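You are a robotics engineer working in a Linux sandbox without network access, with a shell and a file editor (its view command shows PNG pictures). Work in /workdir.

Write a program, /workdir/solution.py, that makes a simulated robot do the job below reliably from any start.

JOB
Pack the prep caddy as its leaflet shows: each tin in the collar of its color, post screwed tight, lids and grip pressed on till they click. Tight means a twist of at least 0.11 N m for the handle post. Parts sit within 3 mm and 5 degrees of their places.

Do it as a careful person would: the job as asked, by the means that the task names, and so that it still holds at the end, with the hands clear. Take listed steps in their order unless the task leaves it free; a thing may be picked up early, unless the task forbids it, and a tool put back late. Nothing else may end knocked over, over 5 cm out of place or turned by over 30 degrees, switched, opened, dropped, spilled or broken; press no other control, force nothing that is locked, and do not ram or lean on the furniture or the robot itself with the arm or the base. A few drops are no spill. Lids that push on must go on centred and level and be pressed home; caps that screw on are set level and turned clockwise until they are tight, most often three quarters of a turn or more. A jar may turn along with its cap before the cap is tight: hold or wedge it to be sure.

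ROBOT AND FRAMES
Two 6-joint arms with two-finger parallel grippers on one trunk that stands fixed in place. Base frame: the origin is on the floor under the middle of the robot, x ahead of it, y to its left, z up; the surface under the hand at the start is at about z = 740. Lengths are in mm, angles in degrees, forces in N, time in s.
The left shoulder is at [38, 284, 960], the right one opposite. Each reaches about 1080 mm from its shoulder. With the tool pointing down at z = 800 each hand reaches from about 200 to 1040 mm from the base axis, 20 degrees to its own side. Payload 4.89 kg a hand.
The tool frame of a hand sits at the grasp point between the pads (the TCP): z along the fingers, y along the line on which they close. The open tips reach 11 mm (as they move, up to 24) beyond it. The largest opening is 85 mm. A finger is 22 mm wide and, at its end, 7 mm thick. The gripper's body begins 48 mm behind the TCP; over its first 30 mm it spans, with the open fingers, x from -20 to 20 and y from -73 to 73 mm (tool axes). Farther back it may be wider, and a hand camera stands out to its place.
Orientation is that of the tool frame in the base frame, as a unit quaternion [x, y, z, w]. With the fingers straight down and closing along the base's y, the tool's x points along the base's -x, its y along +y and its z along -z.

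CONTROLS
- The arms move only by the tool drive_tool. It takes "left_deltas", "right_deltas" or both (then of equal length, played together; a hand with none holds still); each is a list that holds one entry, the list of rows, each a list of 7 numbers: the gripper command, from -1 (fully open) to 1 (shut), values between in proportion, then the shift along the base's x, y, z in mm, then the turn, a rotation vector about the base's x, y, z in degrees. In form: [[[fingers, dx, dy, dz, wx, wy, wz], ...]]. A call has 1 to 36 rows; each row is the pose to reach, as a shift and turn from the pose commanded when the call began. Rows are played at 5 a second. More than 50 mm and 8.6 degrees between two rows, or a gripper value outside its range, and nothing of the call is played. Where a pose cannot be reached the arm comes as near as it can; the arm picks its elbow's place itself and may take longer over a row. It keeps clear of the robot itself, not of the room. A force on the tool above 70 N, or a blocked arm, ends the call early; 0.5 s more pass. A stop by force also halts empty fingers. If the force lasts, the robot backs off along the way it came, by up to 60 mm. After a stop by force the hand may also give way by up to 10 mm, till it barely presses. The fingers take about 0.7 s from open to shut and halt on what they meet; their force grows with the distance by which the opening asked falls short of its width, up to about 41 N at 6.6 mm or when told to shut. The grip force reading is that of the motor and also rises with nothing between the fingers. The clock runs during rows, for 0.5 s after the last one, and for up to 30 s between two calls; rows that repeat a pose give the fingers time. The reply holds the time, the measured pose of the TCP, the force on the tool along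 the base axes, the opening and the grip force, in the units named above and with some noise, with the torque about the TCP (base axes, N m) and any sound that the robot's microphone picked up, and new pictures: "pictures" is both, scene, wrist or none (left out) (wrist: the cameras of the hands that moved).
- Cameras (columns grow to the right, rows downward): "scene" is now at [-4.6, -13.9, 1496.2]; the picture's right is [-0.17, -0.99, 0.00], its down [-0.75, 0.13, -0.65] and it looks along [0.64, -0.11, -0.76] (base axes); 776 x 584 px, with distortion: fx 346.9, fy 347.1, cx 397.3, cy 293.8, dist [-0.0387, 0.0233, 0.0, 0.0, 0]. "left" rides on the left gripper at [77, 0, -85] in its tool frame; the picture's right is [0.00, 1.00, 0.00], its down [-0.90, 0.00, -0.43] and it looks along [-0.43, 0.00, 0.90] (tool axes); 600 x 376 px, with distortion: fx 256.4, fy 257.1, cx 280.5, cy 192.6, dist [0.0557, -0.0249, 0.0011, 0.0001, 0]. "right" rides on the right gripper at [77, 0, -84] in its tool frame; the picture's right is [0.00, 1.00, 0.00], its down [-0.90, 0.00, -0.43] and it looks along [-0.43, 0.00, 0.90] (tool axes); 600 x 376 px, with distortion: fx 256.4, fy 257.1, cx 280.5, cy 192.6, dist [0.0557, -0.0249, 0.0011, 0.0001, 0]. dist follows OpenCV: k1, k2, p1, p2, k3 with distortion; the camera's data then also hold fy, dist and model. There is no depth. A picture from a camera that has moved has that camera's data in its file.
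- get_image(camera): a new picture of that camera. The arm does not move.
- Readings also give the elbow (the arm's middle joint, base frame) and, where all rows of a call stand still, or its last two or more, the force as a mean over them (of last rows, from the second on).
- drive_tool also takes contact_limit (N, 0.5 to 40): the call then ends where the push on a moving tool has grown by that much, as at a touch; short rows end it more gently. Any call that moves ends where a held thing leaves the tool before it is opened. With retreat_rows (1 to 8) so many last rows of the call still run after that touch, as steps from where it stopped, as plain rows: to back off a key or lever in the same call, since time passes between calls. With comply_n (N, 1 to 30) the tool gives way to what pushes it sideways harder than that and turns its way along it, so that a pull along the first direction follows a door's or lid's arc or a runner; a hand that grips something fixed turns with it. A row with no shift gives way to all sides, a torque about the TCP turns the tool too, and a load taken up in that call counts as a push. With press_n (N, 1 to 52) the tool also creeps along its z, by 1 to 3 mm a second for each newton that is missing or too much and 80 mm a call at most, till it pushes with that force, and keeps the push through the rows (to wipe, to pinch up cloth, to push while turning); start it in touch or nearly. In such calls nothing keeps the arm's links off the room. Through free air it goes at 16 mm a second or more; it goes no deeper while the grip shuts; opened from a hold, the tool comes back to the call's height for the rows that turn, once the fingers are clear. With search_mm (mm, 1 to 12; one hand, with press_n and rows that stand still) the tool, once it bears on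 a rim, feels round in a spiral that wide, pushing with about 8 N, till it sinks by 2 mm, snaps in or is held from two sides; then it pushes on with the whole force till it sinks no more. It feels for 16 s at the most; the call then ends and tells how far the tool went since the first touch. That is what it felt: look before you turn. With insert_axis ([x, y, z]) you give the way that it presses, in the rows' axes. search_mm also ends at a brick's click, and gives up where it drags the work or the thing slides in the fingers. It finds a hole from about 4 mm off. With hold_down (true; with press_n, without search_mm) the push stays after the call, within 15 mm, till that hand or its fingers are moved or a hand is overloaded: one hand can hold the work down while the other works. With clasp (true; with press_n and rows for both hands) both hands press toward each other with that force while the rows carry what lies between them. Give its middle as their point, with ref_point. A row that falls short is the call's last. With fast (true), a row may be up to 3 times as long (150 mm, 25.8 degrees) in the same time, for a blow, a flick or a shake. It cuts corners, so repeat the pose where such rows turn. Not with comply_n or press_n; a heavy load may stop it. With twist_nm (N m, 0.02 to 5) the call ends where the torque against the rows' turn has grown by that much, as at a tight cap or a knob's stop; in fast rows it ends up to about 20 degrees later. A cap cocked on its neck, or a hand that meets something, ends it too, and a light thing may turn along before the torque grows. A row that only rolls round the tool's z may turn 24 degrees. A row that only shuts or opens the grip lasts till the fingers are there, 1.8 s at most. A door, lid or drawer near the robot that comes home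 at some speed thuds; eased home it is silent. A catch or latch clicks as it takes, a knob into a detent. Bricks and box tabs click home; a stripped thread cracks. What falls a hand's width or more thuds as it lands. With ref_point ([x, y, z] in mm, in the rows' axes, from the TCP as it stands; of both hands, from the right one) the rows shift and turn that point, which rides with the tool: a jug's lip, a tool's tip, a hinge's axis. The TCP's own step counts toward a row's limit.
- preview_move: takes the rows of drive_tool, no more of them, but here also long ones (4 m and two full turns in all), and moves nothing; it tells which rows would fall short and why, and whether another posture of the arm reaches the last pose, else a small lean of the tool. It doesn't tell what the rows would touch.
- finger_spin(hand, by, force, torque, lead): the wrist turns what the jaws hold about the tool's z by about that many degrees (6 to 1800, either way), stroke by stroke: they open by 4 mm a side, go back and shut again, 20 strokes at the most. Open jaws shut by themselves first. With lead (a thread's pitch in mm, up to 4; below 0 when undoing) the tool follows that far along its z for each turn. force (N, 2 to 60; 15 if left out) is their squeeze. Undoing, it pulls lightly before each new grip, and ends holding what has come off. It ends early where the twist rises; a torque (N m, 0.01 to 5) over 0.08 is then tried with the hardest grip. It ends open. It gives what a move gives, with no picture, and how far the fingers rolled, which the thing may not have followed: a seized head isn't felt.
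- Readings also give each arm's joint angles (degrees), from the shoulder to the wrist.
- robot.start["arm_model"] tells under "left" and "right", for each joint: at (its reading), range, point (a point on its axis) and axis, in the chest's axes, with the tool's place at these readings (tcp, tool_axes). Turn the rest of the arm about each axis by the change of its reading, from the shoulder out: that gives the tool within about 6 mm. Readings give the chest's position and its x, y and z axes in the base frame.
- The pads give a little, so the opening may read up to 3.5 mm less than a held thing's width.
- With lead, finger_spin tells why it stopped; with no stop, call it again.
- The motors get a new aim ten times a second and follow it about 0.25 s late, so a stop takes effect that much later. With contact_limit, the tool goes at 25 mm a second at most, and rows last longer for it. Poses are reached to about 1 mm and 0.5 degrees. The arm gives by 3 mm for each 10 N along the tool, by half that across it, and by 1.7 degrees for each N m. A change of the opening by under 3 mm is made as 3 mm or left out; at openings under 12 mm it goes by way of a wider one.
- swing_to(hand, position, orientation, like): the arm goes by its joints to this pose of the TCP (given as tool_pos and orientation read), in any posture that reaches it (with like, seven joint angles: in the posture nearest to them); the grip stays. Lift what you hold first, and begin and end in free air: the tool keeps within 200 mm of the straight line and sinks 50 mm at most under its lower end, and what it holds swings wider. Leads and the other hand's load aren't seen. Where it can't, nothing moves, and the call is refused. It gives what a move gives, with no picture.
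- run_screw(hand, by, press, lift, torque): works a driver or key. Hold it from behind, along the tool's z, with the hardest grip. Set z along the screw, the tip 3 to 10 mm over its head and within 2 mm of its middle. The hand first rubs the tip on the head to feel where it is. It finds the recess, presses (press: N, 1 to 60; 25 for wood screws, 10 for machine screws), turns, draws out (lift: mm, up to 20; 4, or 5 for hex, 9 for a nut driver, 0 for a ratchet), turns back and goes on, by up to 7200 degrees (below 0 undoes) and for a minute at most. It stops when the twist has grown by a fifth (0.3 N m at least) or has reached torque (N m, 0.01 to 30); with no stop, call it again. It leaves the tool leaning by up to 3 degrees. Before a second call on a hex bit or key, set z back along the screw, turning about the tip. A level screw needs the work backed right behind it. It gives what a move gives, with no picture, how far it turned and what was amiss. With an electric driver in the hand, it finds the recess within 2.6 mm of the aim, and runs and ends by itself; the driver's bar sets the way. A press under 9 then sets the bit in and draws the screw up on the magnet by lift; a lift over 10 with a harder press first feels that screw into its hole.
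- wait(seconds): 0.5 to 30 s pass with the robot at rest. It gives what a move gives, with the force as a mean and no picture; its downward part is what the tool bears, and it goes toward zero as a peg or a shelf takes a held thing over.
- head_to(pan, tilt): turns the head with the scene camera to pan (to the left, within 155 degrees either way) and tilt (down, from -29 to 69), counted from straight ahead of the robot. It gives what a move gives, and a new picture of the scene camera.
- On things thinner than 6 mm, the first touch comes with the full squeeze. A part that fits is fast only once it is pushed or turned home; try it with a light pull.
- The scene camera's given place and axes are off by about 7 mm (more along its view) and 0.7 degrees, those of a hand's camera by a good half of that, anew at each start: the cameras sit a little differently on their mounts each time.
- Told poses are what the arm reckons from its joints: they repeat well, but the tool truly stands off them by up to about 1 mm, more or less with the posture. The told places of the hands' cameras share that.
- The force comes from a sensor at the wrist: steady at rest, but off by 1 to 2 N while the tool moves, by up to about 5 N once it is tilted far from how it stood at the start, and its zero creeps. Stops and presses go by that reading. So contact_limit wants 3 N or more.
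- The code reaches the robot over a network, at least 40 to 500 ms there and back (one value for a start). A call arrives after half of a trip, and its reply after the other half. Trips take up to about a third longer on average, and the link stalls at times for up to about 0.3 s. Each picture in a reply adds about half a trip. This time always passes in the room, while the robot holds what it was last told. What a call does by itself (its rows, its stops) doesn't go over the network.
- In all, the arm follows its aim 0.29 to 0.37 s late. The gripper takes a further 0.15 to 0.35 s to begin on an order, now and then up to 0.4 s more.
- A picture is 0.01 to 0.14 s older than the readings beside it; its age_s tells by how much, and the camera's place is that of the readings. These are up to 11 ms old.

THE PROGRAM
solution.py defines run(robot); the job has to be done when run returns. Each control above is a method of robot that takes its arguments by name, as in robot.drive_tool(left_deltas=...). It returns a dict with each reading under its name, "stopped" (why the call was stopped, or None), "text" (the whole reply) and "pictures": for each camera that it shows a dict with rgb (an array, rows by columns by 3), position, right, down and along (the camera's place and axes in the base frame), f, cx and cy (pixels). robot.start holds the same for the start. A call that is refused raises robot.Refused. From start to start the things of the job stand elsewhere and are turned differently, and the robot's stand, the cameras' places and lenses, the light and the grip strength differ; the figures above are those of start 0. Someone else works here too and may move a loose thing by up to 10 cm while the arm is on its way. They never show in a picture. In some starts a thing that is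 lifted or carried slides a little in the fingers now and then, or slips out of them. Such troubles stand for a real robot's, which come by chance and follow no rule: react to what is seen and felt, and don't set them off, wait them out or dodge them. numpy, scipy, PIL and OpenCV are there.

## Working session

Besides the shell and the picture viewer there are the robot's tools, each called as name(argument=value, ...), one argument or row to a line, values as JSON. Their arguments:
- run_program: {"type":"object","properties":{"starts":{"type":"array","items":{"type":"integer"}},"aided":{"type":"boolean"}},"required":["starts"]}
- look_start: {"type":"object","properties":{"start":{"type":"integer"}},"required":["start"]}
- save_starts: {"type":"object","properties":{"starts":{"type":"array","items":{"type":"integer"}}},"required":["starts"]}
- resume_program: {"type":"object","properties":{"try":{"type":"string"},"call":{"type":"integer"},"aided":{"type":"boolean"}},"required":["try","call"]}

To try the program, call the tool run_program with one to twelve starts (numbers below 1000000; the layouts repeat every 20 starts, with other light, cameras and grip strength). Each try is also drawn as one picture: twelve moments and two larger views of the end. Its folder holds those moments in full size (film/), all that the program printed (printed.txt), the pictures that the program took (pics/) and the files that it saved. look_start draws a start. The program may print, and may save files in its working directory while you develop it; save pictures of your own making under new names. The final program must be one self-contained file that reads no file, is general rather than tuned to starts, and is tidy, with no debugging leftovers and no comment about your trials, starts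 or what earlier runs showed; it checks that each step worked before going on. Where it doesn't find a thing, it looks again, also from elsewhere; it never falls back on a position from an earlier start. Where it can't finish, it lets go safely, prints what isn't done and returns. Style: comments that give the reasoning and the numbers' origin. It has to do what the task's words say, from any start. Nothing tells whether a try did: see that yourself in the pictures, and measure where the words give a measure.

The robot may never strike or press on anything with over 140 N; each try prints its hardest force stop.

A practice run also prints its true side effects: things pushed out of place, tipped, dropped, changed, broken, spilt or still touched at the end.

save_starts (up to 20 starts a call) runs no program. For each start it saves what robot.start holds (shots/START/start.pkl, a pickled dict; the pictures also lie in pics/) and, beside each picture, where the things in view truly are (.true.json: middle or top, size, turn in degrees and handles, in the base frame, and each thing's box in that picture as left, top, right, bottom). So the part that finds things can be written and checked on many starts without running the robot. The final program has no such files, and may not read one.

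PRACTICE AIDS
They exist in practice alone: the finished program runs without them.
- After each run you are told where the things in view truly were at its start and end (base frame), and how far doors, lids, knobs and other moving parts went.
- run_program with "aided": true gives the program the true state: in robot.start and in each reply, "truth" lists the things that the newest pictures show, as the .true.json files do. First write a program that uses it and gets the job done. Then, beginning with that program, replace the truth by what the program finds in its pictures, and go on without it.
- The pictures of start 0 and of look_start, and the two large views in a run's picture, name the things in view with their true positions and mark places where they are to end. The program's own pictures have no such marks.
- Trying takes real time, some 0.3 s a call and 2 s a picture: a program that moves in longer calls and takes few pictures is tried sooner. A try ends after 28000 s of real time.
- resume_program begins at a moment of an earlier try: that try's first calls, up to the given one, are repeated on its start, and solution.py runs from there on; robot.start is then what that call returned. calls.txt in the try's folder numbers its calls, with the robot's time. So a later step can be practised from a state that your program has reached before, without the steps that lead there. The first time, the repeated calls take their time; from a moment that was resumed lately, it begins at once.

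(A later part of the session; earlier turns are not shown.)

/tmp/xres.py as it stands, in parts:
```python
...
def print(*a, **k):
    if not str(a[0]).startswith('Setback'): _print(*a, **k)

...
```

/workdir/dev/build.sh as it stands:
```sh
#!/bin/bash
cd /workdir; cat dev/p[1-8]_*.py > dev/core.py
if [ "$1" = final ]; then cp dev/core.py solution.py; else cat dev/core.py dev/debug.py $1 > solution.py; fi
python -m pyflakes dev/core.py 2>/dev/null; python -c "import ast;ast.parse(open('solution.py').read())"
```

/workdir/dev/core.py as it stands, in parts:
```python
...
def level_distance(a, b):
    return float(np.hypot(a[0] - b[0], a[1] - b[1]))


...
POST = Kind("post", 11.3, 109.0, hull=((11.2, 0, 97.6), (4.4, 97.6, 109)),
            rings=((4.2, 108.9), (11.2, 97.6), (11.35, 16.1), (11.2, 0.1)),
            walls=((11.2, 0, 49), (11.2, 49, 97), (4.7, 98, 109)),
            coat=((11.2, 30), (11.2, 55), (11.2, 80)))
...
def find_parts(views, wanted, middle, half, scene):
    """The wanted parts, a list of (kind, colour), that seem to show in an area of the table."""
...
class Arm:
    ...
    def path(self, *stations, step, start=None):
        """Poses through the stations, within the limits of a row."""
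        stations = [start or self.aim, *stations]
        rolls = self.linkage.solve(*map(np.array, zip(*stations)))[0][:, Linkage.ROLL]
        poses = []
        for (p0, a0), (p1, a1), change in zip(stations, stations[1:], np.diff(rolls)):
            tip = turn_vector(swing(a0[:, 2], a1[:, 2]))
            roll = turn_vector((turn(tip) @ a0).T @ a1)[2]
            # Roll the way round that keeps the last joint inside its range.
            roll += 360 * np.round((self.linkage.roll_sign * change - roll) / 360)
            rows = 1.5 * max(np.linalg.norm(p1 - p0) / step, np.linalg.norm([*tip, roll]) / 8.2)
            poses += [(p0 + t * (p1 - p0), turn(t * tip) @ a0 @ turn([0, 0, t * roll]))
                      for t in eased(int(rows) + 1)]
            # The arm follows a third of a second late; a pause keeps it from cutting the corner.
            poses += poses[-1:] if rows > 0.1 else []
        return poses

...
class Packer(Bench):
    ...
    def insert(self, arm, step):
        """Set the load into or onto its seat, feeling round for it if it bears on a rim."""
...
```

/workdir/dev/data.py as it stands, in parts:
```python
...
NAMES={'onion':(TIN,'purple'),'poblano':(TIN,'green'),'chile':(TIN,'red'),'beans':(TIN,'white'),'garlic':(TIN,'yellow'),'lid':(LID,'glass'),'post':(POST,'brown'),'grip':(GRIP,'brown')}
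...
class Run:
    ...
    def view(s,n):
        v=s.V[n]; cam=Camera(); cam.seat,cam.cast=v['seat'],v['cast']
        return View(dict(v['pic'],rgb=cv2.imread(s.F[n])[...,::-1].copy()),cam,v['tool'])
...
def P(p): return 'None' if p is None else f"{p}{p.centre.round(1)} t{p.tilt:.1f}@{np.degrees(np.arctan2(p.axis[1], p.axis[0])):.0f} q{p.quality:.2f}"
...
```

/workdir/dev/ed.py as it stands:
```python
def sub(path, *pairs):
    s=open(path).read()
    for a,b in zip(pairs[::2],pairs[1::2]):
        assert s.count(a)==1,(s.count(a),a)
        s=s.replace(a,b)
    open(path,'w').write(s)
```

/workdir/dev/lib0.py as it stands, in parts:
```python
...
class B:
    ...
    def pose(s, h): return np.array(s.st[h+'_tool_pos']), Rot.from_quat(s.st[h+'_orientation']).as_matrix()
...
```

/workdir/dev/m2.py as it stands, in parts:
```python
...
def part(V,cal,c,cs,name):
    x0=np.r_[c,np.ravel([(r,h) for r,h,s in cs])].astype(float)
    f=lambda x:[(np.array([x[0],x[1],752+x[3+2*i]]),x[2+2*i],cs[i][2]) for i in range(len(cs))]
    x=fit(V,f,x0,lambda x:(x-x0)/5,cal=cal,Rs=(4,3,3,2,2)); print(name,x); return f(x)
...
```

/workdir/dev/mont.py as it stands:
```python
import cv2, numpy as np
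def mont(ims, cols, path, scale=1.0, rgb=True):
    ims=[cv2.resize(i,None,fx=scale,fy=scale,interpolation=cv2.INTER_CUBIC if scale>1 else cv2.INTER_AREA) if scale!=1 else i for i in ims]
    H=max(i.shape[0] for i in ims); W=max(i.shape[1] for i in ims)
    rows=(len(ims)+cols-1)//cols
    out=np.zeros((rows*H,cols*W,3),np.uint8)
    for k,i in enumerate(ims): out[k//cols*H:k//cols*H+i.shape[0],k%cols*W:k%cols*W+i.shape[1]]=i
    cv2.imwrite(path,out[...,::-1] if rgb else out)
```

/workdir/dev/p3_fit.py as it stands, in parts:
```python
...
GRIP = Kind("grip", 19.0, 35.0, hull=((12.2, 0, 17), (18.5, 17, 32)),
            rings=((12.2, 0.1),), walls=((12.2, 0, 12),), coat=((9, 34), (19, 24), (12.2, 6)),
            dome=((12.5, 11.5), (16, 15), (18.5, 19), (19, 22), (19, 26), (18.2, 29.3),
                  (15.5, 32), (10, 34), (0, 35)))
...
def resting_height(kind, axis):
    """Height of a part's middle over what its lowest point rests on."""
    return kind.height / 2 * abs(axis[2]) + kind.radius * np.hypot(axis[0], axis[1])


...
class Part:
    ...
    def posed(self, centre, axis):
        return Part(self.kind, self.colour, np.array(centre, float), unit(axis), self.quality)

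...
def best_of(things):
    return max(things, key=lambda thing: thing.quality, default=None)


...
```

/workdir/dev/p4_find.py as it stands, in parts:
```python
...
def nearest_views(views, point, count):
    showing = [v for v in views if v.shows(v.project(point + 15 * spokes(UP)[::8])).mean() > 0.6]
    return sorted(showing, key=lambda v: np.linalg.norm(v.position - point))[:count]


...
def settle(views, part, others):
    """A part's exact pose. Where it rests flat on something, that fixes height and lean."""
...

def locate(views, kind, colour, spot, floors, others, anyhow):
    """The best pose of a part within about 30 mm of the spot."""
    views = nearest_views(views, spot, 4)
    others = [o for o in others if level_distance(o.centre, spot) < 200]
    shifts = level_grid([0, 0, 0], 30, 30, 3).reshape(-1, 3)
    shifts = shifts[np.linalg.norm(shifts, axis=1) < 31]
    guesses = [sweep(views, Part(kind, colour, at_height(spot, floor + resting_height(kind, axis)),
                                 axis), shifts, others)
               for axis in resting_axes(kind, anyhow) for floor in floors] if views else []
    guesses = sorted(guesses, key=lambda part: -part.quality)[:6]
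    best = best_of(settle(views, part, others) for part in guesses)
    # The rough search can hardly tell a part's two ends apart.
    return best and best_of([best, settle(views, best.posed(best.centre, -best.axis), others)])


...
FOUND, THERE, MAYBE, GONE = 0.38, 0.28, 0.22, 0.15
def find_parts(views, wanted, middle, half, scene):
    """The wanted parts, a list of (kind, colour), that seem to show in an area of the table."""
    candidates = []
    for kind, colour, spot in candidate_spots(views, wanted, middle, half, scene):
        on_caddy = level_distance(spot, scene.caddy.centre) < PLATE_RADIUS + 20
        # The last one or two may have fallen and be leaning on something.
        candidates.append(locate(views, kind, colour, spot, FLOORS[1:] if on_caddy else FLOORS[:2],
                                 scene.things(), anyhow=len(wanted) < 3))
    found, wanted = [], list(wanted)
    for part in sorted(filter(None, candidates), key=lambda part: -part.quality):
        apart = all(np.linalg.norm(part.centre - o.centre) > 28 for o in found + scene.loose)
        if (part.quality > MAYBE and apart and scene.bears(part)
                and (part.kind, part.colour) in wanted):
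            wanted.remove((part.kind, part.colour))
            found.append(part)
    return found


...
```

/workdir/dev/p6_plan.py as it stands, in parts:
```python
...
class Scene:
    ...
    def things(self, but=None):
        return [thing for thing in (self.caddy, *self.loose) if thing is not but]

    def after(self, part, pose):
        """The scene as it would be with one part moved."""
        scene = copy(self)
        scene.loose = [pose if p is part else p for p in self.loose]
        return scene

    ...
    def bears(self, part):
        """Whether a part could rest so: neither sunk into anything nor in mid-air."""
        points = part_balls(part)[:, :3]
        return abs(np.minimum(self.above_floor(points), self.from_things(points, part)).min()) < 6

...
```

```bash
cd /workdir && cat dev/p7_look.py dev/p8_job.py
```

```text
# ---------------------------------------------------------------- looking round

STEPS = (*product((TIN, LID), COLOURS), (POST, None), (GRIP, None))

# Stands for the hand's camera: (distance of the TCP from the target, yaw, pitch).
CALIBRATION_STANDS = ((162, 0, 0), (117, 80, 0), (117, -80, 0), (57, 0, 0), (82, 0, 25),
                      (97, 0, -20))
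CLOSE_STANDS = ((130, 75, 20), (130, -75, 20), (140, 0, 0))
WIDE_STANDS = ((180, 70, 12), (180, -70, 12), (200, 0, 0))


class Bench:
    """The robot at its table: it gets about and keeps the scene up to date."""

    def __init__(self, robot):
        self.robot = robot
        self.arms = [Arm(robot, "right"), Arm(robot, "left")]
        self.scene = None
        self.ready = False      # whether the cameras are calibrated and the table surveyed
        self.busy = self.arms[0]        # the arm that is over the table; the other is parked
        self.lost = []          # places from which a part has gone

    def arm_for(self, point):
        return self.arms[int(point[1] > self.scene.caddy.centre[1])]

    def park(self, arm):
        pose = PARKING * [1, arm.side, 1], downward()
        arm.move(*(route(self.scene, arm, *pose) if self.scene else [pose]))

    def travel(self, arm, position, axes):
        if self.busy is not arm:
            self.park(self.busy)
        self.busy = arm
        arm.move(*route(self.scene, arm, position, axes), step=30.0 if arm.in_hand else 45.0)

    def watch(self, arm, target, stands):
        """Pictures of a place from those of the stands that the hand can get near."""
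        views = []
        for stand in stands:
            pose = viewing_pose(self.scene, arm, target, *stand)
            if pose:
                self.travel(arm, *pose)
                if arm.gap < FULL_GAP / 2 and not arm.in_hand:
                    arm.open_to(FULL_GAP)       # shut fingers would hide the middle
                views.append(arm.look())
        return views

    def glance(self, pan=0.0, tilt=50.0):
        return View(self.robot.head_to(pan=pan, tilt=tilt)["pictures"]["scene"], Camera())

    def set_up(self):
        """Find the caddy with the head, calibrate the hands' cameras on it, find the rest."""
        for arm in sorted(self.arms, key=lambda arm: arm is not self.busy):
            self.park(arm)
        for pan, tilt in ((0, 50), (20, 42), (-20, 58)):
            view = self.glance(pan, tilt)
            caddy = spot_caddy(view)
            # Real collars score over 0.3, chance rings of colour under 0.2.
            if caddy.quality > 0.24:
                break
        else:
            raise Setback("the caddy is nowhere to be seen")
        board = find_top([view], BOARD_HALF, BOARD_Z, caddy)
        scene = self.scene = Scene(caddy, board, find_leaflet([view], board),
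                                   find_top([view], TABLE_HALF, TABLE_Z, caddy))
        views = []
        for arm in self.arms:
            close_ups = self.watch(arm, scene.caddy.centre, CALIBRATION_STANDS)
            if len(close_ups) < 4:
                raise Setback("a hand can't get over the caddy")
            scene.caddy = calibrate(close_ups, scene.caddy)
            # With the seat right, the collars' outlines agree by 0.8 in every view.
            if scene.caddy.quality < 0.55:
                raise Setback("the pictures of the caddy don't agree")
            views += close_ups[:1] + self.survey(arm)
        # The head's error in placing the caddy is its error in placing the table, too.
        scene.table.centre += np.clip(scene.caddy.centre - caddy.centre, -25, 25)
        scene.board = find_top(views, BOARD_HALF, BOARD_Z, scene.caddy)
        scene.leaflet = find_leaflet(nearest_views(views, scene.leaflet.centre, 6), scene.board)
        self.gather(views, scene.board.centre, (270, 560))
        # The post comes standing on a pin, which stays in the board.
        scene.pins = [(part.foot, UP, 5.0, 14.0) for part in scene.loose if part.kind is POST]
        self.ready = True

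    def survey(self, arm):
        """Overlapping pictures of an arm's half of the board and the table round it."""
        offsets = ((140, 190), (0, 190), (-140, 190), (-140, 360), (0, 360), (140, 360))
        return [view for x, y in offsets for view in self.watch(
            arm, self.scene.board.centre + [x, y * arm.side, 0], WIDE_STANDS[-1:])]

    def open_steps(self):
        return [step for step in STEPS if not self.scene or step not in self.scene.caddy.fitted]

    def next_steps(self):
        """The leaflet leaves the order free among the tins and among the lids."""
        return [step for step in self.open_steps() if step[0] is self.open_steps()[0][0]]

    def occupant(self, seat):
        """The part, if any, that is on its seat but hasn't been made fast and checked."""
        return next((p for p in self.scene.loose if (p.kind, p.colour) == (seat.kind, seat.colour)
                     and p.tilt < 5 and level_distance(p.centre, seat.centre) < 3
                     and abs(p.floor - seat.floor) < 6), None)

    def missing(self):
        wanted = [(kind, colour_of(kind, collar)) for kind, collar in self.open_steps()]
        for part in self.scene.loose:
            wanted.remove((part.kind, part.colour))
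        return wanted

    def gather(self, views, middle, half):
        """Add the missing parts that the views show; each find uncovers fainter ones."""
        while True:
            found = find_parts(views, self.missing(), middle, half, self.scene)
            sure = [part for part in found if part.quality > FOUND]
            self.scene.loose += sure
            if not sure:
                break
        for part in found:
            close_ups = self.watch(self.arm_for(part.centre), part.centre, CLOSE_STANDS)
            self.scene.loose += [seen for seen in find_parts(
                close_ups, [(part.kind, part.colour)], part.centre, (60, 60), self.scene)
                if seen.quality > FOUND]

    def review(self, views, but=None):
        """Strike off the loose parts that these pictures should show, but don't."""
        for part in [p for p in self.scene.loose if p is not but]:
            others = self.scene.things(part)
            telling = [view for view in views if in_plain_sight(view, part, others)]
            if telling:
                seen = fit(telling, part, leeway((2, 2, 1), 3), others, (3, 2))
                if resemblance(telling, seen, others) < GONE:
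                    self.lose(part)

    def lose(self, part):
        self.scene.loose.remove(part)
        self.lost.append(part.centre)

    def look_round(self, spot):
        spot = at_height(spot, BOARD_Z)
        views = self.watch(self.arm_for(spot), spot, WIDE_STANDS)
        self.review(views)
        self.gather(views, spot, (200, 200))

    def look_into(self, seat):
        """Pictures of a seat from right above it."""
        top = seat.foot + seat.kind.height * UP
        return self.watch(self.busy, top, [(50, 0, 0)]) or self.watch(
            self.arm_for(top), top, [(50, 0, 0)])

    def recover(self):
        """Look for what is missing: where it was, in its seat, where the head sees it, all over."""
        spots = self.lost[::-1]
        for i, spot in enumerate(spots):
            if self.missing() and all(level_distance(spot, s) > 40 for s in spots[:i]):
                self.look_round(spot)
        for step in self.next_steps():
            seat = self.scene.caddy.seat(*step)
            # The pale beans in an open tin pass for a lid's window by up to 0.35.
            least = 0.41 if seat.kind is LID else THERE
            if ((seat.kind, seat.colour) in self.missing() and not self.occupant(seat)
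                    and seated(self.look_into(seat), seat, self.scene.things()) > least):
                self.scene.loose.append(seat)
        if self.missing():
            self.park(self.busy)
            spots = candidate_spots([self.glance()], self.missing(), self.scene.board.centre,
                                    (400, 800), self.scene)
            for _, _, spot in spots[:4]:
                if self.missing():
                    self.look_round(spot)
        if self.missing():
            views = [view for arm in self.arms for view in self.survey(arm)]
            self.review(views)
            self.gather(views, self.scene.board.centre, (330, 620))
        self.lost = []

    def update(self, part, seen):
        """Replace a loose part by the way it has just been seen."""
        if seen.quality < THERE:
            self.lose(part)
            raise Setback(f"the {part} is no longer where it was")
        self.scene = self.scene.after(part, seen)
        return seen

    def inspect(self, part):
        """A part's pose from above, and also from the sides unless it stands flat."""
        views = self.watch(self.arm_for(part.centre), part.centre,
                           CLOSE_STANDS if part.tilt > 1 else CLOSE_STANDS[-1:])
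        self.review(views[-1:], part)
        others = self.scene.things(part)
        seen = settle(views, part, others)
        if part.tilt > 1:
            anew = locate(views, part.kind, part.colour, part.centre, [part.floor], others, True)
            seen = best_of([seen, anew or seen])
        return self.update(part, seen), views

    def follow_caddy(self, view, others=()):
        """Bring the caddy's place up to date; it is loose, and each part may nudge it."""
        caddy = fit([view], self.scene.caddy, leeway((1, 1, 0.01), (0.001, 0.001, 0.5)), others)
        if caddy.quality > FOUND:
            self.scene.caddy = caddy
            return
        caddy = find_moved_caddy(self.watch(self.busy, caddy.centre, WIDE_STANDS) or [view], caddy)
        if caddy.quality > FOUND:
            self.scene.caddy = caddy
        raise Setback("the caddy isn't seen where it was")


# ---------------------------------------------------------------- the job

# How far above its seat a part can first touch (collar, tin's rim, stud, peg),
# and how far above it the part rests until it is pressed or screwed home.
LEAD_IN = {TIN: 12.0, LID: 9.0, POST: 14.0, GRIP: 11.0}
RESTS = {TIN: 0.0, LID: 1.2, POST: 4.2, GRIP: 1.3}
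PUSHES = (25, 40, 52)    # push fits take up to 45 N; 52 is the most that the tool gives
TIGHT = 0.18             # N m: the job's 0.11, with room for the sensor's error
THREAD_PITCH = 1.25      # that of an 8 mm stud
# Turns of work for one part. It takes two if all goes well, two more to turn it
# over, and two for each setback.
PATIENCE = 26


class Packer(Bench):
    """Takes the parts one by one and fits them."""

    def choose(self):
        """The next step and a part for it.

        What has fallen on the caddy goes first, as it is in the way; then the
        easy ones, which makes room for the others.
        """
        pairs = [(step, part) for step in self.next_steps() for part in self.scene.loose
                 if (part.kind, part.colour) == (step[0], colour_of(*step))]
        if not pairs:
            self.lost.append(self.scene.caddy.centre)
            raise Setback(f"a {self.next_steps()[0][0].name} is nowhere to be seen")

        def effort(pair):
            part = pair[1]
            free = self.scene.from_things(part.centre, part) - part.kind.radius
            way = level_distance(part.centre, self.scene.caddy.centre)
            return way > PLATE_RADIUS, part.tilt + 2 * max(40 - free, 0) + 0.02 * way
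        return min(pairs, key=effort)

    def drag_clear(self, part):
        """Slide a part that the fingers can't get round into the open, with a tip on its top."""
        arm = self.busy
        shift = way_out(self.scene, part)
        self.lose(part)
        top = min(part.kind.height / 2 / max(abs(part.axis[2]), 0.01),
                  part.kind.radius / max(np.hypot(*part.axis[:2]), 0.01))
        position, axes = pressing_pose(self.scene, arm, part.centre + top * UP)
        arm.open_to(0)
        self.travel(arm, position + 50 * UP, axes)
        self.lower(arm, position, axes, 10)
        arm.press(5, shift)
        arm.back_off(45)

    def pick(self, plan, part, views):
        """Take a part, after a last look with the tips just clear of it."""
        arm = plan.arm
        reach = (part_balls(part)[:, :3] - plan.position) @ plan.axes[:, 2]
        back = tip_reach(plan.gap) - reach.min() + 12
        arm.open_to(plan.gap)
        self.travel(arm, plan.position - back * plan.axes[:, 2], plan.axes)
        view = arm.look()
        self.review([view], part)
        others = self.scene.things(part)
        seen = settle([*views, view], part, others)
        # Only the newest picture tells whether it is still there.
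        seen.quality = agreement([view], seen, others)
        self.update(part, seen)
        if self.lost or np.linalg.norm(seen.centre - part.centre) > 4:
            raise Setback("something has been moved")
        position, axes = plan.position + seen.centre - part.centre, plan.axes
        arm.move((position - (back - 6) * axes[:, 2], axes))
        if arm.feel(position) and np.linalg.norm(arm.position - position) > 2.5:
            self.lose(seen)
            raise Setback(f"the fingers met something beside the {part}")
        self.scene.loose.remove(seen)
        arm.grip(seen)
        arm.move((arm.aim[0] + 30 * UP, arm.aim[1]), step=12.0)

    def hover(self, arm, goal, height):
        """Hold the load over a goal, a function of the scene, till the pictures agree."""
        position, axes = placing_pose(self.scene, arm, goal())
        for _ in range(4):
            self.travel(arm, position + height * UP, axes)
            view = arm.look()
            arm.load = held_pose(view, arm.load)
            if level_distance(goal().centre, self.scene.caddy.centre) < PLATE_RADIUS:
                self.follow_caddy(view, [arm.load])
            miss, lean = level_distance(arm.load.foot, goal().foot), angle_between(
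                arm.load.axis, goal().axis)
            position, axes = placing_pose(self.scene, arm, goal())
            if miss < 3 and lean < 3:
                return position, axes
        raise Setback(f"the {arm.load} keeps shifting in the fingers")

    def lower(self, arm, position, axes, lead):
        """Feel down till the load rests. Returns how far above the position that is."""
        arm.move((position + (lead + 4) * UP, axes), step=12.0)
        # The arm gives, so aiming 5 mm too deep makes a push of 10 N at most.
        if not (arm.feel(position - 5 * UP) or arm.feel(position - 12 * UP)):
            raise Setback("nothing was met on the way down")
        return arm.position[2] - position[2]

    def let_go(self, arm):
        arm.open_to(arm.gap + LET_GO)
        arm.back_off(45)

    def set_down(self, arm, goal):
        self.lower(arm, *self.hover(arm, lambda: goal, 25), 8)
        self.scene.loose.append(goal)
        self.let_go(arm)

    def insert(self, arm, step):
        """Set the load into or onto its seat, feeling round for it if it bears on a rim."""
        kind = step[0]
        arm.clicked = False
        for _ in range(2):
            position, axes = self.hover(arm, lambda: self.scene.caddy.seat(*step),
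                                        LEAD_IN[kind] + 14)
            # Halfway between resting in its seat and standing on the rim.
            limit = (RESTS[kind] + LEAD_IN[kind]) / 2 - 1
            if (self.lower(arm, position, axes, LEAD_IN[kind]) < limit
                    or arm.press(10, search_mm=4) - position[2] < limit or arm.clicked):
                self.scene.loose.append(self.scene.caddy.seat(*step))
                return self.let_go(arm)
        raise Setback(f"the {arm.load} won't go onto its seat")

    def press_home(self, arm, seat):
        """Push on the part's middle with shut fingertips, harder and harder till it clicks.

        A light fit may have clicked as the part was set on. So one that stays
        silent under the hardest push is home too, if it is as low as its seat.
        """
        position, axes = pressing_pose(self.scene, arm, seat.foot + seat.kind.height * UP)
        arm.move((position + 25 * UP, axes), step=20.0)
        arm.open_to(0)
        arm.clicked = False
        # With no lid on it, a tin's filling is met 3.5 mm lower; the bare peg, 24 mm.
        if self.lower(arm, position, axes, 3) < -2.3:
            raise Setback(f"there is no {seat} under the fingertips")
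        for force in PUSHES:
            # Giving way sideways keeps the push from dragging the caddy.
            proud = arm.press(force, comply_n=3) - position[2]
            if arm.clicked:
                break
        arm.back_off(45)
        return arm.clicked or proud < RESTS[seat.kind] / 2

    def screw_home(self, arm, seat):
        """Spin the post down from right above it, till the wrist feels the twist."""
        positions, tools = holding_poses(seat, HOLDS[POST][0], np.zeros(1))
        gap = 2 * POST.radius + LET_GO
        position, axes = handiest(self.scene, arm, positions[0] + RESTS[POST] * UP, tools[0], (gap,))
        arm.move((position + 55 * UP, axes), step=20.0)
        arm.open_to(gap)
        tight = False
        if not arm.feel(position):
            for _ in range(4):
                reply = arm.spin(by=1440, force=30, torque=TIGHT, lead=THREAD_PITCH)
                tight = "rose to the torque" in reply["text"]
                if tight:
                    break
        self.let_go(arm)
        return tight

    def finish(self, step):
        """Make a part fast on its seat; the step counts only if it is then seen there."""
        seat = self.scene.caddy.seat(*step)
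        # A hand that leans, or is elsewhere, first finds a free way to above the part.
        if level_distance(self.busy.position, seat.centre) > 25:
            self.look_into(seat)
        arm = self.busy
        self.scene.loose.remove(self.occupant(seat))
        fasten = {LID: self.press_home, POST: self.screw_home, GRIP: self.press_home}
        if seat.kind in fasten and not fasten[seat.kind](arm, seat):
            raise Setback(f"the {seat} didn't go home")
        view = arm.look()
        self.follow_caddy(view, [seat])
        if seated([view], self.scene.caddy.seat(*step), self.scene.things()) < THERE:
            raise Setback(f"the {seat} doesn't sit in its place")
        self.scene.caddy.fitted += (step,)

    def advance(self):
        """Make fast what is on its seat, or else carry a part there or nearer to it."""
        if self.lost:
            self.recover()
        for step in self.next_steps():
            if self.occupant(self.scene.caddy.seat(*step)):
                return self.finish(step)
        step, part = self.choose()
        part, views = self.inspect(part)
        seat = self.scene.caddy.seat(*step)
        plan = (plan_fitting(self.scene, self.arms, part, seat)
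                or plan_restaging(self.scene, self.arms, part, seat))
        if not plan:
            return self.drag_clear(part)
        self.pick(plan, part, views)
        if plan.goal is seat:
            return self.insert(plan.arm, step)
        return self.set_down(plan.arm, plan.goal)

    def free_hand(self):
        """After a setback: put down what is still held, and get the fingers clear."""
        arm = self.busy
        self.lost.append(arm.position)
        load = arm.load
        if not load:
            return self.let_go(arm)
        for axis, spot in product((UP, -UP, unit(at_height(load.axis, 0))),
                                  self.scene.free_spots(load)):
            goal = load.posed(spot + resting_height(load.kind, axis) * UP, axis)
            try:
                placing_pose(self.scene, arm, goal)
            except Setback:
                continue
            return self.set_down(arm, goal)
        return self.leave()

    def leave(self):
        """The last resort: lower a load onto whatever is under it, and let go."""
        arm = self.busy
        if arm.in_hand:
            arm.feel(arm.position - (arm.load.floor - TABLE_Z) * UP)
        self.let_go(arm)

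    def attempt(self, action):
        try:
            action()
        except (Setback, self.robot.Refused) as setback:
            print(f"Setback: {setback}.")
            return False
        return True

    def pack(self):
        """Work on for as long as parts get fitted, then take the hands away."""
        turns, smooth = 0, True
        while self.open_steps() and turns < PATIENCE:
            to_do = len(self.open_steps())
            smooth = self.attempt(self.set_up if not self.ready else
                                  self.advance if smooth else self.free_hand)
            turns = 0 if len(self.open_steps()) < to_do else turns + 1
        if not smooth and not self.attempt(self.free_hand):
            self.attempt(self.leave)
        self.attempt(lambda: self.park(self.busy))


def run(robot):
    packer = Packer(robot)
    packer.pack()
    for kind, collar in packer.open_steps():
        print(f"Not done: the {kind.name}" + (f" of the {collar} collar." if collar else "."))
    if not packer.open_steps():
        print("The caddy is packed.")
```

```bash
cd /workdir && cat dev/debug.py dev/data.py dev/xdrop.py dev/mkresume.py dev/rep.sh dev/ev.sh dev/ed.py
```

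```text
# ======== development logging (not in the final file)
import builtins as _b, pickle as _pk, time as _tm, traceback as _tb, copy as _cp
np.set_printoptions(precision=1, suppress=True, linewidth=200)
_L = open('log.txt', 'w'); _V = []; _S = {'n': 0, 'P': None, 't': 0, 'truth': None}
def print(*a, **k):
    if str(a[0]).startswith('Not done') and _S.setdefault('nd', a[0]) != a[0]: return
    _b.print(*a, **k)
def _log(*a): print(f"[{_S['n']} {_S['t']:.0f}s]", *a, file=_L, flush=True)
def _p(p): return 'None' if p is None else f"{p}{p.centre} t{p.tilt:.1f}@{np.degrees(np.arctan2(p.axis[1], p.axis[0])):.0f} q{p.quality:.2f}"
def _R(R): return f"lean{angle_between(R[:,2],-UP):.0f} yaw{np.degrees(np.arctan2(-R[0,1],R[1,1])):.0f}"
def _t(p): return p and (p.kind.name, p.colour, p.centre, p.axis, p.quality)
class _Rob:
    def __init__(s, r): s._r = r; s.start = r.start; s.Refused = r.Refused
    def __getattr__(s, k):
        f = getattr(s._r, k)
        def g(**kw):
            r = f(**kw); _S['n'] += 1; _S['t'] = r.get('time_s', _S['t']); _S['last'] = r
            h = kw.get('hand') or ('left' if 'left_deltas' in kw else 'right')
            opt = {a: b for a, b in kw.items() if 'deltas' not in a and a != 'insert_axis'}
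            if k in ('drive_tool', 'finger_spin'):
                x = [l for l in r['text'].split('\n') if not l.startswith(('time_s', 'left_', 'right_', 'chest', 'head p')) and 'mean' not in l and 'joints allow' not in l]
                x = ' | '.join(x).replace('the force on the tool changed by as much as was asked', 'TOUCH')
                if 'TOUCH' in x: x = 'TOUCH ' + str(r.get('heard') or '')
                if opt or x: _log('    ', h[0], opt, r[h + '_tool_pos'], 'F', r[h + '_ft_force'], 'gap', r[h + '_finger_gap'], x[:330])
            return r
        return g
def _wrap(o, name, after=None, before=None):
    f = getattr(o, name) if not isinstance(o, dict) else o[name]
    def g(*a, **k):
        if before: before(*a, **k)
        r = f(*a, **k)
        if after: after(r, *a, **k)
        return r
    if isinstance(o, dict): o[name] = g
    else: setattr(o, name, g)
def _look(v, arm):
    sc = _S['P'].scene; pic = {k: x for k, x in _S['last']['pictures'][arm.name].items() if k != 'rgb'}
    _V.append(dict(n=_S['n'], cam=arm.name, pic=pic, tool=v.tool, seat=arm.camera.seat.copy(), cast=arm.camera.cast.copy(), truth=_S['last'].get('truth'),
                   load=_t(arm.load), loose=[_t(p) for p in sc.loose], caddy=(sc.caddy.centre, sc.caddy.yaw, [(k.name, c) for k, c in sc.caddy.fitted]),
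                   board=(sc.board.centre, sc.board.yaw), leaflet=(sc.leaflet.centre, sc.leaflet.yaw), pins=list(sc.pins), table=(sc.table.centre, sc.table.yaw),
                   where=[f.name for f in _tb.extract_stack() if f.name != 'g'][-4:-1]))
_wrap(Arm, 'look', _look)
_wrap(globals(), 'calibrate', lambda r, v, c: _log('cal', len(v), r.centre, round(r.yaw, 1), round(r.quality, 2), v[0].camera.seat, 'from', c.centre, round(c.quality, 2)))
_wrap(globals(), 'find_parts', lambda r, v, w, *a: _log('found', len(r), 'of', len(w), 'in', len(v), '; '.join(map(_p, r))))
_wrap(globals(), 'seated', lambda r, v, seat, o: _log('  seated', seat, round(r, 2)))
_wrap(Bench, 'set_up', lambda r, s: _log('board', s.scene.board.centre, 'leaflet', s.scene.leaflet.centre, round(s.scene.leaflet.quality, 2), 'table', s.scene.table.centre - s.scene.board.centre, round(s.scene.table.yaw, 1), round(s.scene.table.quality, 2)))
_wrap(Bench, 'update', before=lambda s, a, b: _log('  seen', _p(b), 'd', b and b.centre - a.centre))
_wrap(Bench, 'lose', before=lambda s, p: _log('  LOSE', _p(p)))
_wrap(Bench, 'follow_caddy', lambda r, s, *a: _log('  caddy', s.scene.caddy.centre, round(s.scene.caddy.yaw, 1), round(s.scene.caddy.quality, 2)))
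_wrap(Packer, 'choose', lambda r, s: _log('STEP', r[0][0].name, r[0][1], _p(r[1])))
_wrap(Packer, 'pick', before=lambda s, r, p, v: _log('  plan', r.arm.name, _R(r.axes), 'gap', r.gap, 'cost', round(r.cost), '' if r.goal.quality == 0 else 'RESTAGE ' + _p(r.goal)))
_wrap(globals(), 'way_out', lambda r, *a: _log('  plan DRAG', r))
_wrap(globals(), 'held_pose', lambda r, v, o: _log('  load', _p(r), 'slid', (r.centre - o.centre) @ v.tool[1], round(angle_between(r.axis, o.axis), 1), 'gap', v.tool[2]))
_wrap(Packer, 'lower', lambda r, *a: _log('  proud', round(r, 1)))
_wrap(Packer, '__init__', lambda r, s, *a: _S.update(P=s))
_wrap(Setback, '__init__', lambda r, s, *a: _log('  SETBACK', *a, [f.name for f in _tb.extract_stack() if f.name != 'g'][-5:-1]))
_run = run
def run(robot):
    t0 = _tm.process_time()
    try: _run(_Rob(robot))
    except Exception: _log(_tb.format_exc()); print('CRASH', _tb.format_exc()[-400:])
    _pk.dump(_V, open('views.pkl', 'wb')); _log('END cpu', round(_tm.process_time() - t0), 'pics', len(_V))
import sys,pickle,time,glob,json; sys.path.insert(0,'dev')
from core import *
from mont import mont
np.set_printoptions(precision=2,suppress=True,linewidth=200)
NAMES={'onion':(TIN,'purple'),'poblano':(TIN,'green'),'chile':(TIN,'red'),'beans':(TIN,'white'),'garlic':(TIN,'yellow'),'lid':(LID,'glass'),'post':(POST,'brown'),'grip':(GRIP,'brown')}
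def truth(s):
    T={}
    for c in ['scene','left','right']:
        for t in json.load(open(f'shots/{s%20}/pics/000_{c}.true.json'))['things']: T[(t['name'],tuple(t['centre']))]=t
    return list(T.values())
def surveys():
    cal=pickle.load(open('dev/cal004.pkl','rb'))
    for f in sorted(glob.glob('runs/004*/log.pkl')):
        L=pickle.load(open(f,'rb')); s=int(f.split('start')[1].split('/')[0]); V={}
        for h in ('left','right'):
            cam=Camera(); cam.seat,c,w=cal[f,h]; cam.cast=w[1:]-[0.13,-0.09]
            V[h]=[View(p,cam,(p['tcp'],p['R'],p['gap'])) for p in L if p['cam']==h]
        yield s,V,c
def draw(view,things,box=None,k=2,others=()):
    im=cv2.resize(view.rgb,None,fx=k,fy=k,interpolation=cv2.INTER_CUBIC)
    for t in things:
        _,px,_,l=trace(view,t,others)
        for u in px[:,::2][l[:,::2]>0]: cv2.circle(im,tuple(np.round(u*k+(k-1)/2).astype(int)),1,(0,255,255),-1)
    if box:
        u=np.round(view.project(things[0].centre)*k).astype(int); im=np.pad(im,((box*k,)*2,(box*k,)*2,(0,0))); u=np.clip(u,0,[600*k,376*k]); im=im[u[1]:u[1]+2*box*k,u[0]:u[0]+2*box*k]
    return im
KINDS={k.name:k for k in (TIN,LID,POST,GRIP)}
def mkpart(t): return t and Part(KINDS[t[0]],*t[1:])
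class Run:
    def __init__(s,pat):
        s.dir=sorted(glob.glob(f'runs/*{pat}'))[-1]; s.V={v['n']:v for v in pickle.load(open(s.dir+'/views.pkl','rb'))}
        F=sorted((f for f in glob.glob(s.dir+'/pics/*.png') if 'scene' not in f and '/000_' not in f),key=lambda f:int(f.split('/')[-1].split('_')[0])); s.F=dict(zip(s.V,F[-len(s.V):]))
    def view(s,n):
        v=s.V[n]; cam=Camera(); cam.seat,cam.cast=v['seat'],v['cast']
        return View(dict(v['pic'],rgb=cv2.imread(s.F[n])[...,::-1].copy()),cam,v['tool'])
    def scene(s,n):
        v=s.V[n]; c=v['caddy']; sc=Scene(Caddy(c[0],c[1],0,tuple((KINDS[k],x) for k,x in c[2])),Panel(SQUARE*[*BOARD_HALF,0],*v['board']),Panel(LEAFLET_SHAPE,*v['leaflet']),Panel(SQUARE*[*TABLE_HALF,0],*v.get('table',(v['board'][0]-[30,0,12],0.0))))
        sc.loose=[mkpart(t) for t in v['loose']]; sc.pins=v['pins']; return sc
    def load(s,n): return mkpart(s.V[n]['load'])
def P(p): return 'None' if p is None else f"{p}{p.centre.round(1)} t{p.tilt:.1f}@{np.degrees(np.arctan2(p.axis[1], p.axis[0])):.0f} q{p.quality:.2f}"
def head(d,k=1):
    f=sorted(glob.glob(d+'/pics/*scene.png'))[k]; j=json.load(open(f[:-3]+'json')); return View(dict(j,rgb=cv2.imread(f)[...,::-1].copy()),Camera())

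# forced drops somewhere along a carry, to exercise the recovery
_rng = np.random.default_rng(); _D = {'tin': 2, 'lid': 3, 'post': 2, 'grip': 2}; _travel = Bench.travel
def _drop_travel(s, arm, position, axes):
    k = arm.in_hand and arm.in_hand.kind.name
    if k and _D[k] and level_distance(arm.position, position) > 60 and (k in ('post', 'grip') or _rng.random() < 0.6):
        _D[k] -= 1
        poses = arm.path(*route(s.scene, arm, position, axes), step=30.0)[:30]
        n = int(_rng.integers(1, max(len(poses) - 3, 2))); p0, a0 = arm.aim; g = 1 - 2 * (arm.gap + 8) / FULL_GAP
        rows = [[float(x) for x in (1 if i < n else g, *(p - p0), *turn_vector(a @ a0.T))] for i, (p, a) in enumerate(poses[:n + 3])]
        arm.in_hand = None; arm.fingers = g
        arm.take(s.robot.drive_tool(**{f'{arm.name}_deltas': [rows]})); _log('DROP', k, arm.position)
        raise Setback('forced drop')
    return _travel(s, arm, position, axes)
Bench.travel = _drop_travel
_print = print
def print(*a, **k):
    if not str(a[0]).startswith('Setback'): _print(*a, **k)
# mkresume.py 012_start40 post '{"post":4,"grip":4}' -> builds solution.py for resume_program, prints the call
from data import *
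import re,os
r=Run(sys.argv[1]); L=open(r.dir+'/log.txt').read(); n=int(re.search(r'\[(\d+) \d+s\] STEP '+sys.argv[2],L).group(1))
m=min(k for k in r.V if k>n); v=r.V[m]; cams={x['cam']:(x['seat'],x['cast']) for x in r.V.values()}
np.set_printoptions(precision=4)
S=repr({k:v[k] for k in ('loose','caddy','board','leaflet','pins','cam')}|{'cams':cams}).replace('array','np.array')
open('/tmp/xres.py','w').write(open('dev/xdrop.py').read()+f'''
_D.update(tin=0,lid=0,post=0,grip=0); _D.update({sys.argv[3]}); _X={S}
def _set_up(s):
    K={{k.name:k for k in (TIN,LID,POST,GRIP)}}; v=_X; c=v['caddy']
    s.scene=Scene(Caddy(c[0],c[1],0,tuple((K[k],x) for k,x in c[2])),Panel(SQUARE*[*BOARD_HALF,0],*v['board']),Panel(LEAFLET_SHAPE,*v['leaflet']),Panel(SQUARE*[*TABLE_HALF,0],v['board'][0]-[30,0,12]))
    s.scene.loose=[Part(K[t[0]],*t[1:]) for t in v['loose']]; s.scene.pins=v['pins'] or [(p.foot,UP,5.,14.) for p in s.scene.loose if p.kind is POST]
    for a in s.arms: a.camera.seat,a.camera.cast=v['cams'][a.name]
    s.busy=min(s.arms,key=lambda a:a.position[2]); s.ready=True
    s.park(max(s.arms,key=lambda a:a.position[2]))
Bench.set_up=_set_up
''')
os.system('dev/build.sh /tmp/xres.py'); print('call',n)
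#!/bin/bash
# short report of a batch: rep.sh 010
for d in /workdir/runs/$1_*; do echo "== $(basename $d) searches $(grep -c search_mm $d/log.txt) press40 $(grep -c "press_n': 40" $d/log.txt) press52 $(grep -c "press_n': 52" $d/log.txt) $(grep END $d/log.txt)"
grep -E "SETBACK|LOSE|found|RESTAGE|Error" $d/log.txt | grep -v "found 12 of 12" | cut -c1-${2:-130} | head -${3:-8}
python3 - $d <<'P'
import re,sys
for l in open(sys.argv[1]+'/log.txt'):
    m=re.search(r'q([\d.-]+) slid \[(.*)\] ([\d.]+)',l)
    if m and (max(abs(float(x)) for x in m.group(2).split())>2.2 or float(m.group(3))>2.5 or float(m.group(1))<0.42): print(l.strip()[:130])
P
done
#!/bin/bash
# events of a run from a pattern on: ev.sh 012_start42 'STEP post' [lines] [width]
sed -n "/$2/,\$p" /workdir/runs/$1/log.txt | grep -E "DROP|SETBACK|found|plan|seen|load|proud|Error|hard|70" | grep -vE "forced drop|found 0 of 0|contact_limit|press_n|  caddy|STEP|LOSE" | sed -E "s/ [0-9]+s\]/]/; s/ +/ /g; s/\['[a-z_<>]+', '[a-z_]+', /[/" | cut -c1-${4:-110} | head -${3:-30}
def sub(path, *pairs):
    s=open(path).read()
    for a,b in zip(pairs[::2],pairs[1::2]):
        assert s.count(a)==1,(s.count(a),a)
        s=s.replace(a,b)
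    open(path,'w').write(s)
```

```bash
cd /workdir && cp -r dev bak/v2_dev 2>/dev/null; python - <<'E'
import sys; sys.path.insert(0,'dev')
from ed import sub
sub('dev/p3_fit.py','''    return kind.height / 2 * abs(axis[2]) + kind.radius * np.hypot(axis[0], axis[1])
''','''    profile = [(radius, end) for radius, *ends in kind.walls for end in ends] + list(kind.dome)
    return max((kind.height / 2 - height) * axis[2] + radius * np.hypot(axis[0], axis[1])
               for radius, height in profile)
''')
sub('dev/p4_find.py','''def locate(views, kind, colour, spot, floors, others, anyhow):
    """The best pose of a part within about 30 mm of the spot."""
    views = nearest_views(views, spot, 4)
    others = [o for o in others if level_distance(o.centre, spot) < 200]
''','''def locate(views, kind, colour, spot, floors, scene, anyhow):
    """The best pose of a part within about 30 mm of the spot, of those it could rest in."""
    views = nearest_views(views, spot, 4)
    others = [o for o in scene.things() if level_distance(o.centre, spot) < 200]
''','''    guesses = sorted(guesses, key=lambda part: -part.quality)[:6]
    best = best_of(settle(views, part, others) for part in guesses)
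    # The rough search can hardly tell a part's two ends apart.
    return best and best_of([best, settle(views, best.posed(best.centre, -best.axis), others)])
''','''    poses = []
    # The grip is almost a ball, so many of its poses look alike at first.
    for guess in sorted(guesses, key=lambda part: -part.quality)[:24 if kind is GRIP else 6]:
        poses.append(settle(views, guess, others))
    # The rough search can hardly tell a part's two ends apart.
    best = best_of(poses)
    poses += [settle(views, best.posed(best.centre, -best.axis), others)] if best else []
    return best_of(filter(scene.bears, poses))
''','''                                 scene.things(), anyhow=len(wanted) < 3))''','''                                 scene, anyhow=len(wanted) < 3))''',
'''        if (part.quality > MAYBE and apart and scene.bears(part)
                and (part.kind, part.colour) in wanted):
''','''        if part.quality > MAYBE and apart and (part.kind, part.colour) in wanted:
''')
sub('dev/p6_plan.py','''        """The scene as it would be with one part moved."""
        scene = copy(self)
        scene.loose = [pose if p is part else p for p in self.loose]
''','''        """The scene as it would be with one part moved, or taken away if there is no pose."""
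        scene = copy(self)
        scene.loose = [pose if p is part else p for p in self.loose if pose or p is not part]
''')
sub('dev/p7_look.py','''        others = self.scene.things(part)
        seen = settle(views, part, others)
        if part.tilt > 1:
            anew = locate(views, part.kind, part.colour, part.centre, [part.floor], others, True)
''','''        seen = settle(views, part, self.scene.things(part))
        if part.tilt > 1:
            anew = locate(views, part.kind, part.colour, part.centre, [part.floor],
                          self.scene.after(part, None), anyhow=True)
''')
E
dev/build.sh; ls runs | tail -22; python - <<'E'
import sys; sys.path.insert(0,'dev')
from data import *
r=Run('013*')
print(r.dir,len(r.V))
n=list(r.V)[5]; print(r.V[n]['where']); print([t for t in r.V[n]['truth'] if 'post' in t['name'] or 'grip' in t['name']])
E
```

```text
008_start40
009_start40
009_start42
009_start45
010_start41
010_start43
010_start44
010_start46
010_start47
010_start48
010_start49
010_start50
010_start51
010_start52
011_start40
011_start43
011_start46
012_start40
012_start42
012_start44
012_start45
013_start43
runs/013_start43 297
['advance', 'inspect', 'watch']
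[{'name': 'handle post', 'centre': [634.0, -66.0, 822.0], 'size': [23.0, 23.0, 109.0], 'yaw': -90.0, 'tilt': 0, 'foot_top_z': [768.0, 877.0]}, {'name': 'ball grip', 'centre': [653.0, -202.0, 769.0], 'size': [38.0, 38.0, 35.0], 'yaw': 34.0, 'tilt': 0, 'foot_top_z': [752.0, 787.0]}]
```

```bash
cd /workdir && cat > dev/tfall.py <<'E'
# fallen parts in recorded look_round/inspect views against the truth
from data import *
kinds=sys.argv[1].split(',')
ok=n_all=0
for d in sorted(glob.glob('runs/01[2-9]_*')+glob.glob('runs/02*')):
    if len(sys.argv)>2 and sys.argv[2] not in d: continue
    try: r=Run(d[5:])
    except Exception as e: continue
    groups=[]; prev=None
    for n,v in r.V.items():
        w=v['where'][1] if v['where'][-1]=='watch' else None
        if w in('look_round','inspect','gather'):
            if prev==w and len(groups[-1])<3: groups[-1].append(n)
            else: groups.append([n])
        prev=w
    done=set()
    for g in groups:
        if len(g)<3 or not r.V[g[-1]]['truth']: continue
        sc=r.scene(g[-1]); V=None
        for t in r.V[g[-1]]['truth']:
            kc=[x for k,x in NAMES.items() if k in t['name']]
            if 'lid' in t['name']: kc=[NAMES['lid']]
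            if not kc or kc[0][0].name not in kinds or t.get('tilt',0)<4: continue
            kind,col=kc[0]; c=np.array(t['centre']); key=(t['name'],*(c//8),r.V[g[0]]['where'][1])
            if key in done: continue
            V=V or [r.view(n) for n in g]
            if len(nearest_views(V,c,4))<2: continue
            done.add(key)
            s=copy(sc); s.loose=[p for p in sc.loose if not(p.kind is kind and (kind in(POST,GRIP) or np.linalg.norm(p.centre-c)<30))]
            t0=time.time(); F=find_parts(V,[(kind,col)],c+[30,-20,0],(200,200),s); f=F[0] if F else None
            good=f is not None and np.linalg.norm(f.centre-c)<4 and abs(f.tilt-t['tilt'])<10
            ok+=good; n_all+=1
            print('OK ' if good else 'BAD',d[5:],g,key[-1],c,t['tilt'],'->',P(f),f'{time.time()-t0:.1f}s')
print(ok,n_all)
E
python dev/tfall.py grip,post
```

```text
OK  012_start40 [438, 440, 442] look_round [ 585. -264.  769.] 71 -> grip[ 585.9 -262.8  769.1] t74.3@34 q0.63 9.9s
OK  012_start40 [444, 446, 448] inspect [ 585. -264.  769.] 71 -> grip[ 585.7 -262.8  768.5] t70.7@34 q0.55 9.3s
OK  012_start42 [742, 744, 746] look_round [ 676. -160.  778.] 111 -> post[ 675.5 -160.4  777.6] t111.0@-163 q0.53 101.1s
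OK  012_start42 [758, 760, 762] gather [ 676. -160.  778.] 111 -> post[ 675.5 -161.1  777.4] t111.0@-162 q0.50 106.9s
OK  012_start42 [770, 772, 774] inspect [ 676. -160.  778.] 111 -> post[ 675.3 -161.2  777.4] t111.1@-162 q0.49 81.2s
OK  012_start44 [559, 561, 563] look_round [848. -88. 771.] 101 -> grip[848.1 -88.1 771.1] t100.9@96 q0.58 11.6s
OK  012_start44 [565, 567, 569] inspect [848. -88. 771.] 101 -> grip[848.6 -88.1 770.6] t99.7@97 q0.56 12.5s
OK  012_start45 [429, 431, 433] look_round [ 639. -321.  769.] 71 -> grip[ 639.  -321.   769.5] t70.3@-60 q0.59 5.1s
OK  012_start45 [435, 437, 439] inspect [ 639. -321.  769.] 71 -> grip[ 638.7 -321.8  768.8] t71.2@-59 q0.62 5.7s
OK  013_start43 [58, 60, 62] look_round [ 716. -165.  769.] 71 -> grip[ 715.1 -164.9  768.4] t71.0@-94 q0.56 6.4s
OK  013_start43 [64, 66, 68] inspect [ 716. -165.  769.] 71 -> grip[ 715.2 -165.3  768. ] t70.8@-94 q0.63 14.2s
OK  013_start43 [81, 83, 85] look_round [ 633. -264.  769.] 180 -> grip[ 632.1 -263.6  769.5] t180.0@-123 q0.66 11.5s
OK  013_start43 [211, 213, 215] inspect [ 633. -264.  769.] 180 -> grip[ 632.1 -263.4  769.5] t180.0@60 q0.61 4.8s
OK  013_start43 [230, 232, 234] inspect [ 607. -267.  769.] 72 -> grip[ 606.  -266.8  768.7] t74.0@179 q0.65 4.8s
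OK  013_start43 [256, 258, 260] look_round [ 533. -347.  769.] 71 -> grip[ 531.9 -346.7  768.7] t73.8@-172 q0.65 7.4s
OK  013_start43 [262, 264, 266] inspect [ 533. -347.  769.] 71 -> grip[ 532.2 -346.5  768.4] t72.1@-171 q0.64 7.7s
OK  013_start43 [284, 286, 288] inspect [444. -85. 758.] 180 -> grip[442.9 -85.4 757.5] t180.0@-12 q0.55 18.3s
OK  013_start43 [303, 305, 307] inspect [406. -94. 757.] 71 -> grip[405.8 -93.3 756.3] t71.1@118 q0.60 11.4s
OK  013_start43 [319, 321, 323] look_round [433. 222. 757.] 72 -> grip[431.5 221.2 757.5] t71.1@26 q0.46 7.0s
OK  013_start43 [342, 344, 346] gather [433. 222. 757.] 72 -> grip[433.8 220.7 756.1] t72.6@27 q0.52 9.7s
20 20
```

```bash
cd /workdir && dev/build.sh && tail -5 solution.py
```

```text
def run(robot):
    t0 = _tm.process_time()
    try: _run(_Rob(robot))
    except Exception: _log(_tb.format_exc()); print('CRASH', _tb.format_exc()[-400:])
    _pk.dump(_V, open('views.pkl', 'wb')); _log('END cpu', round(_tm.process_time() - t0), 'pics', len(_V))
```

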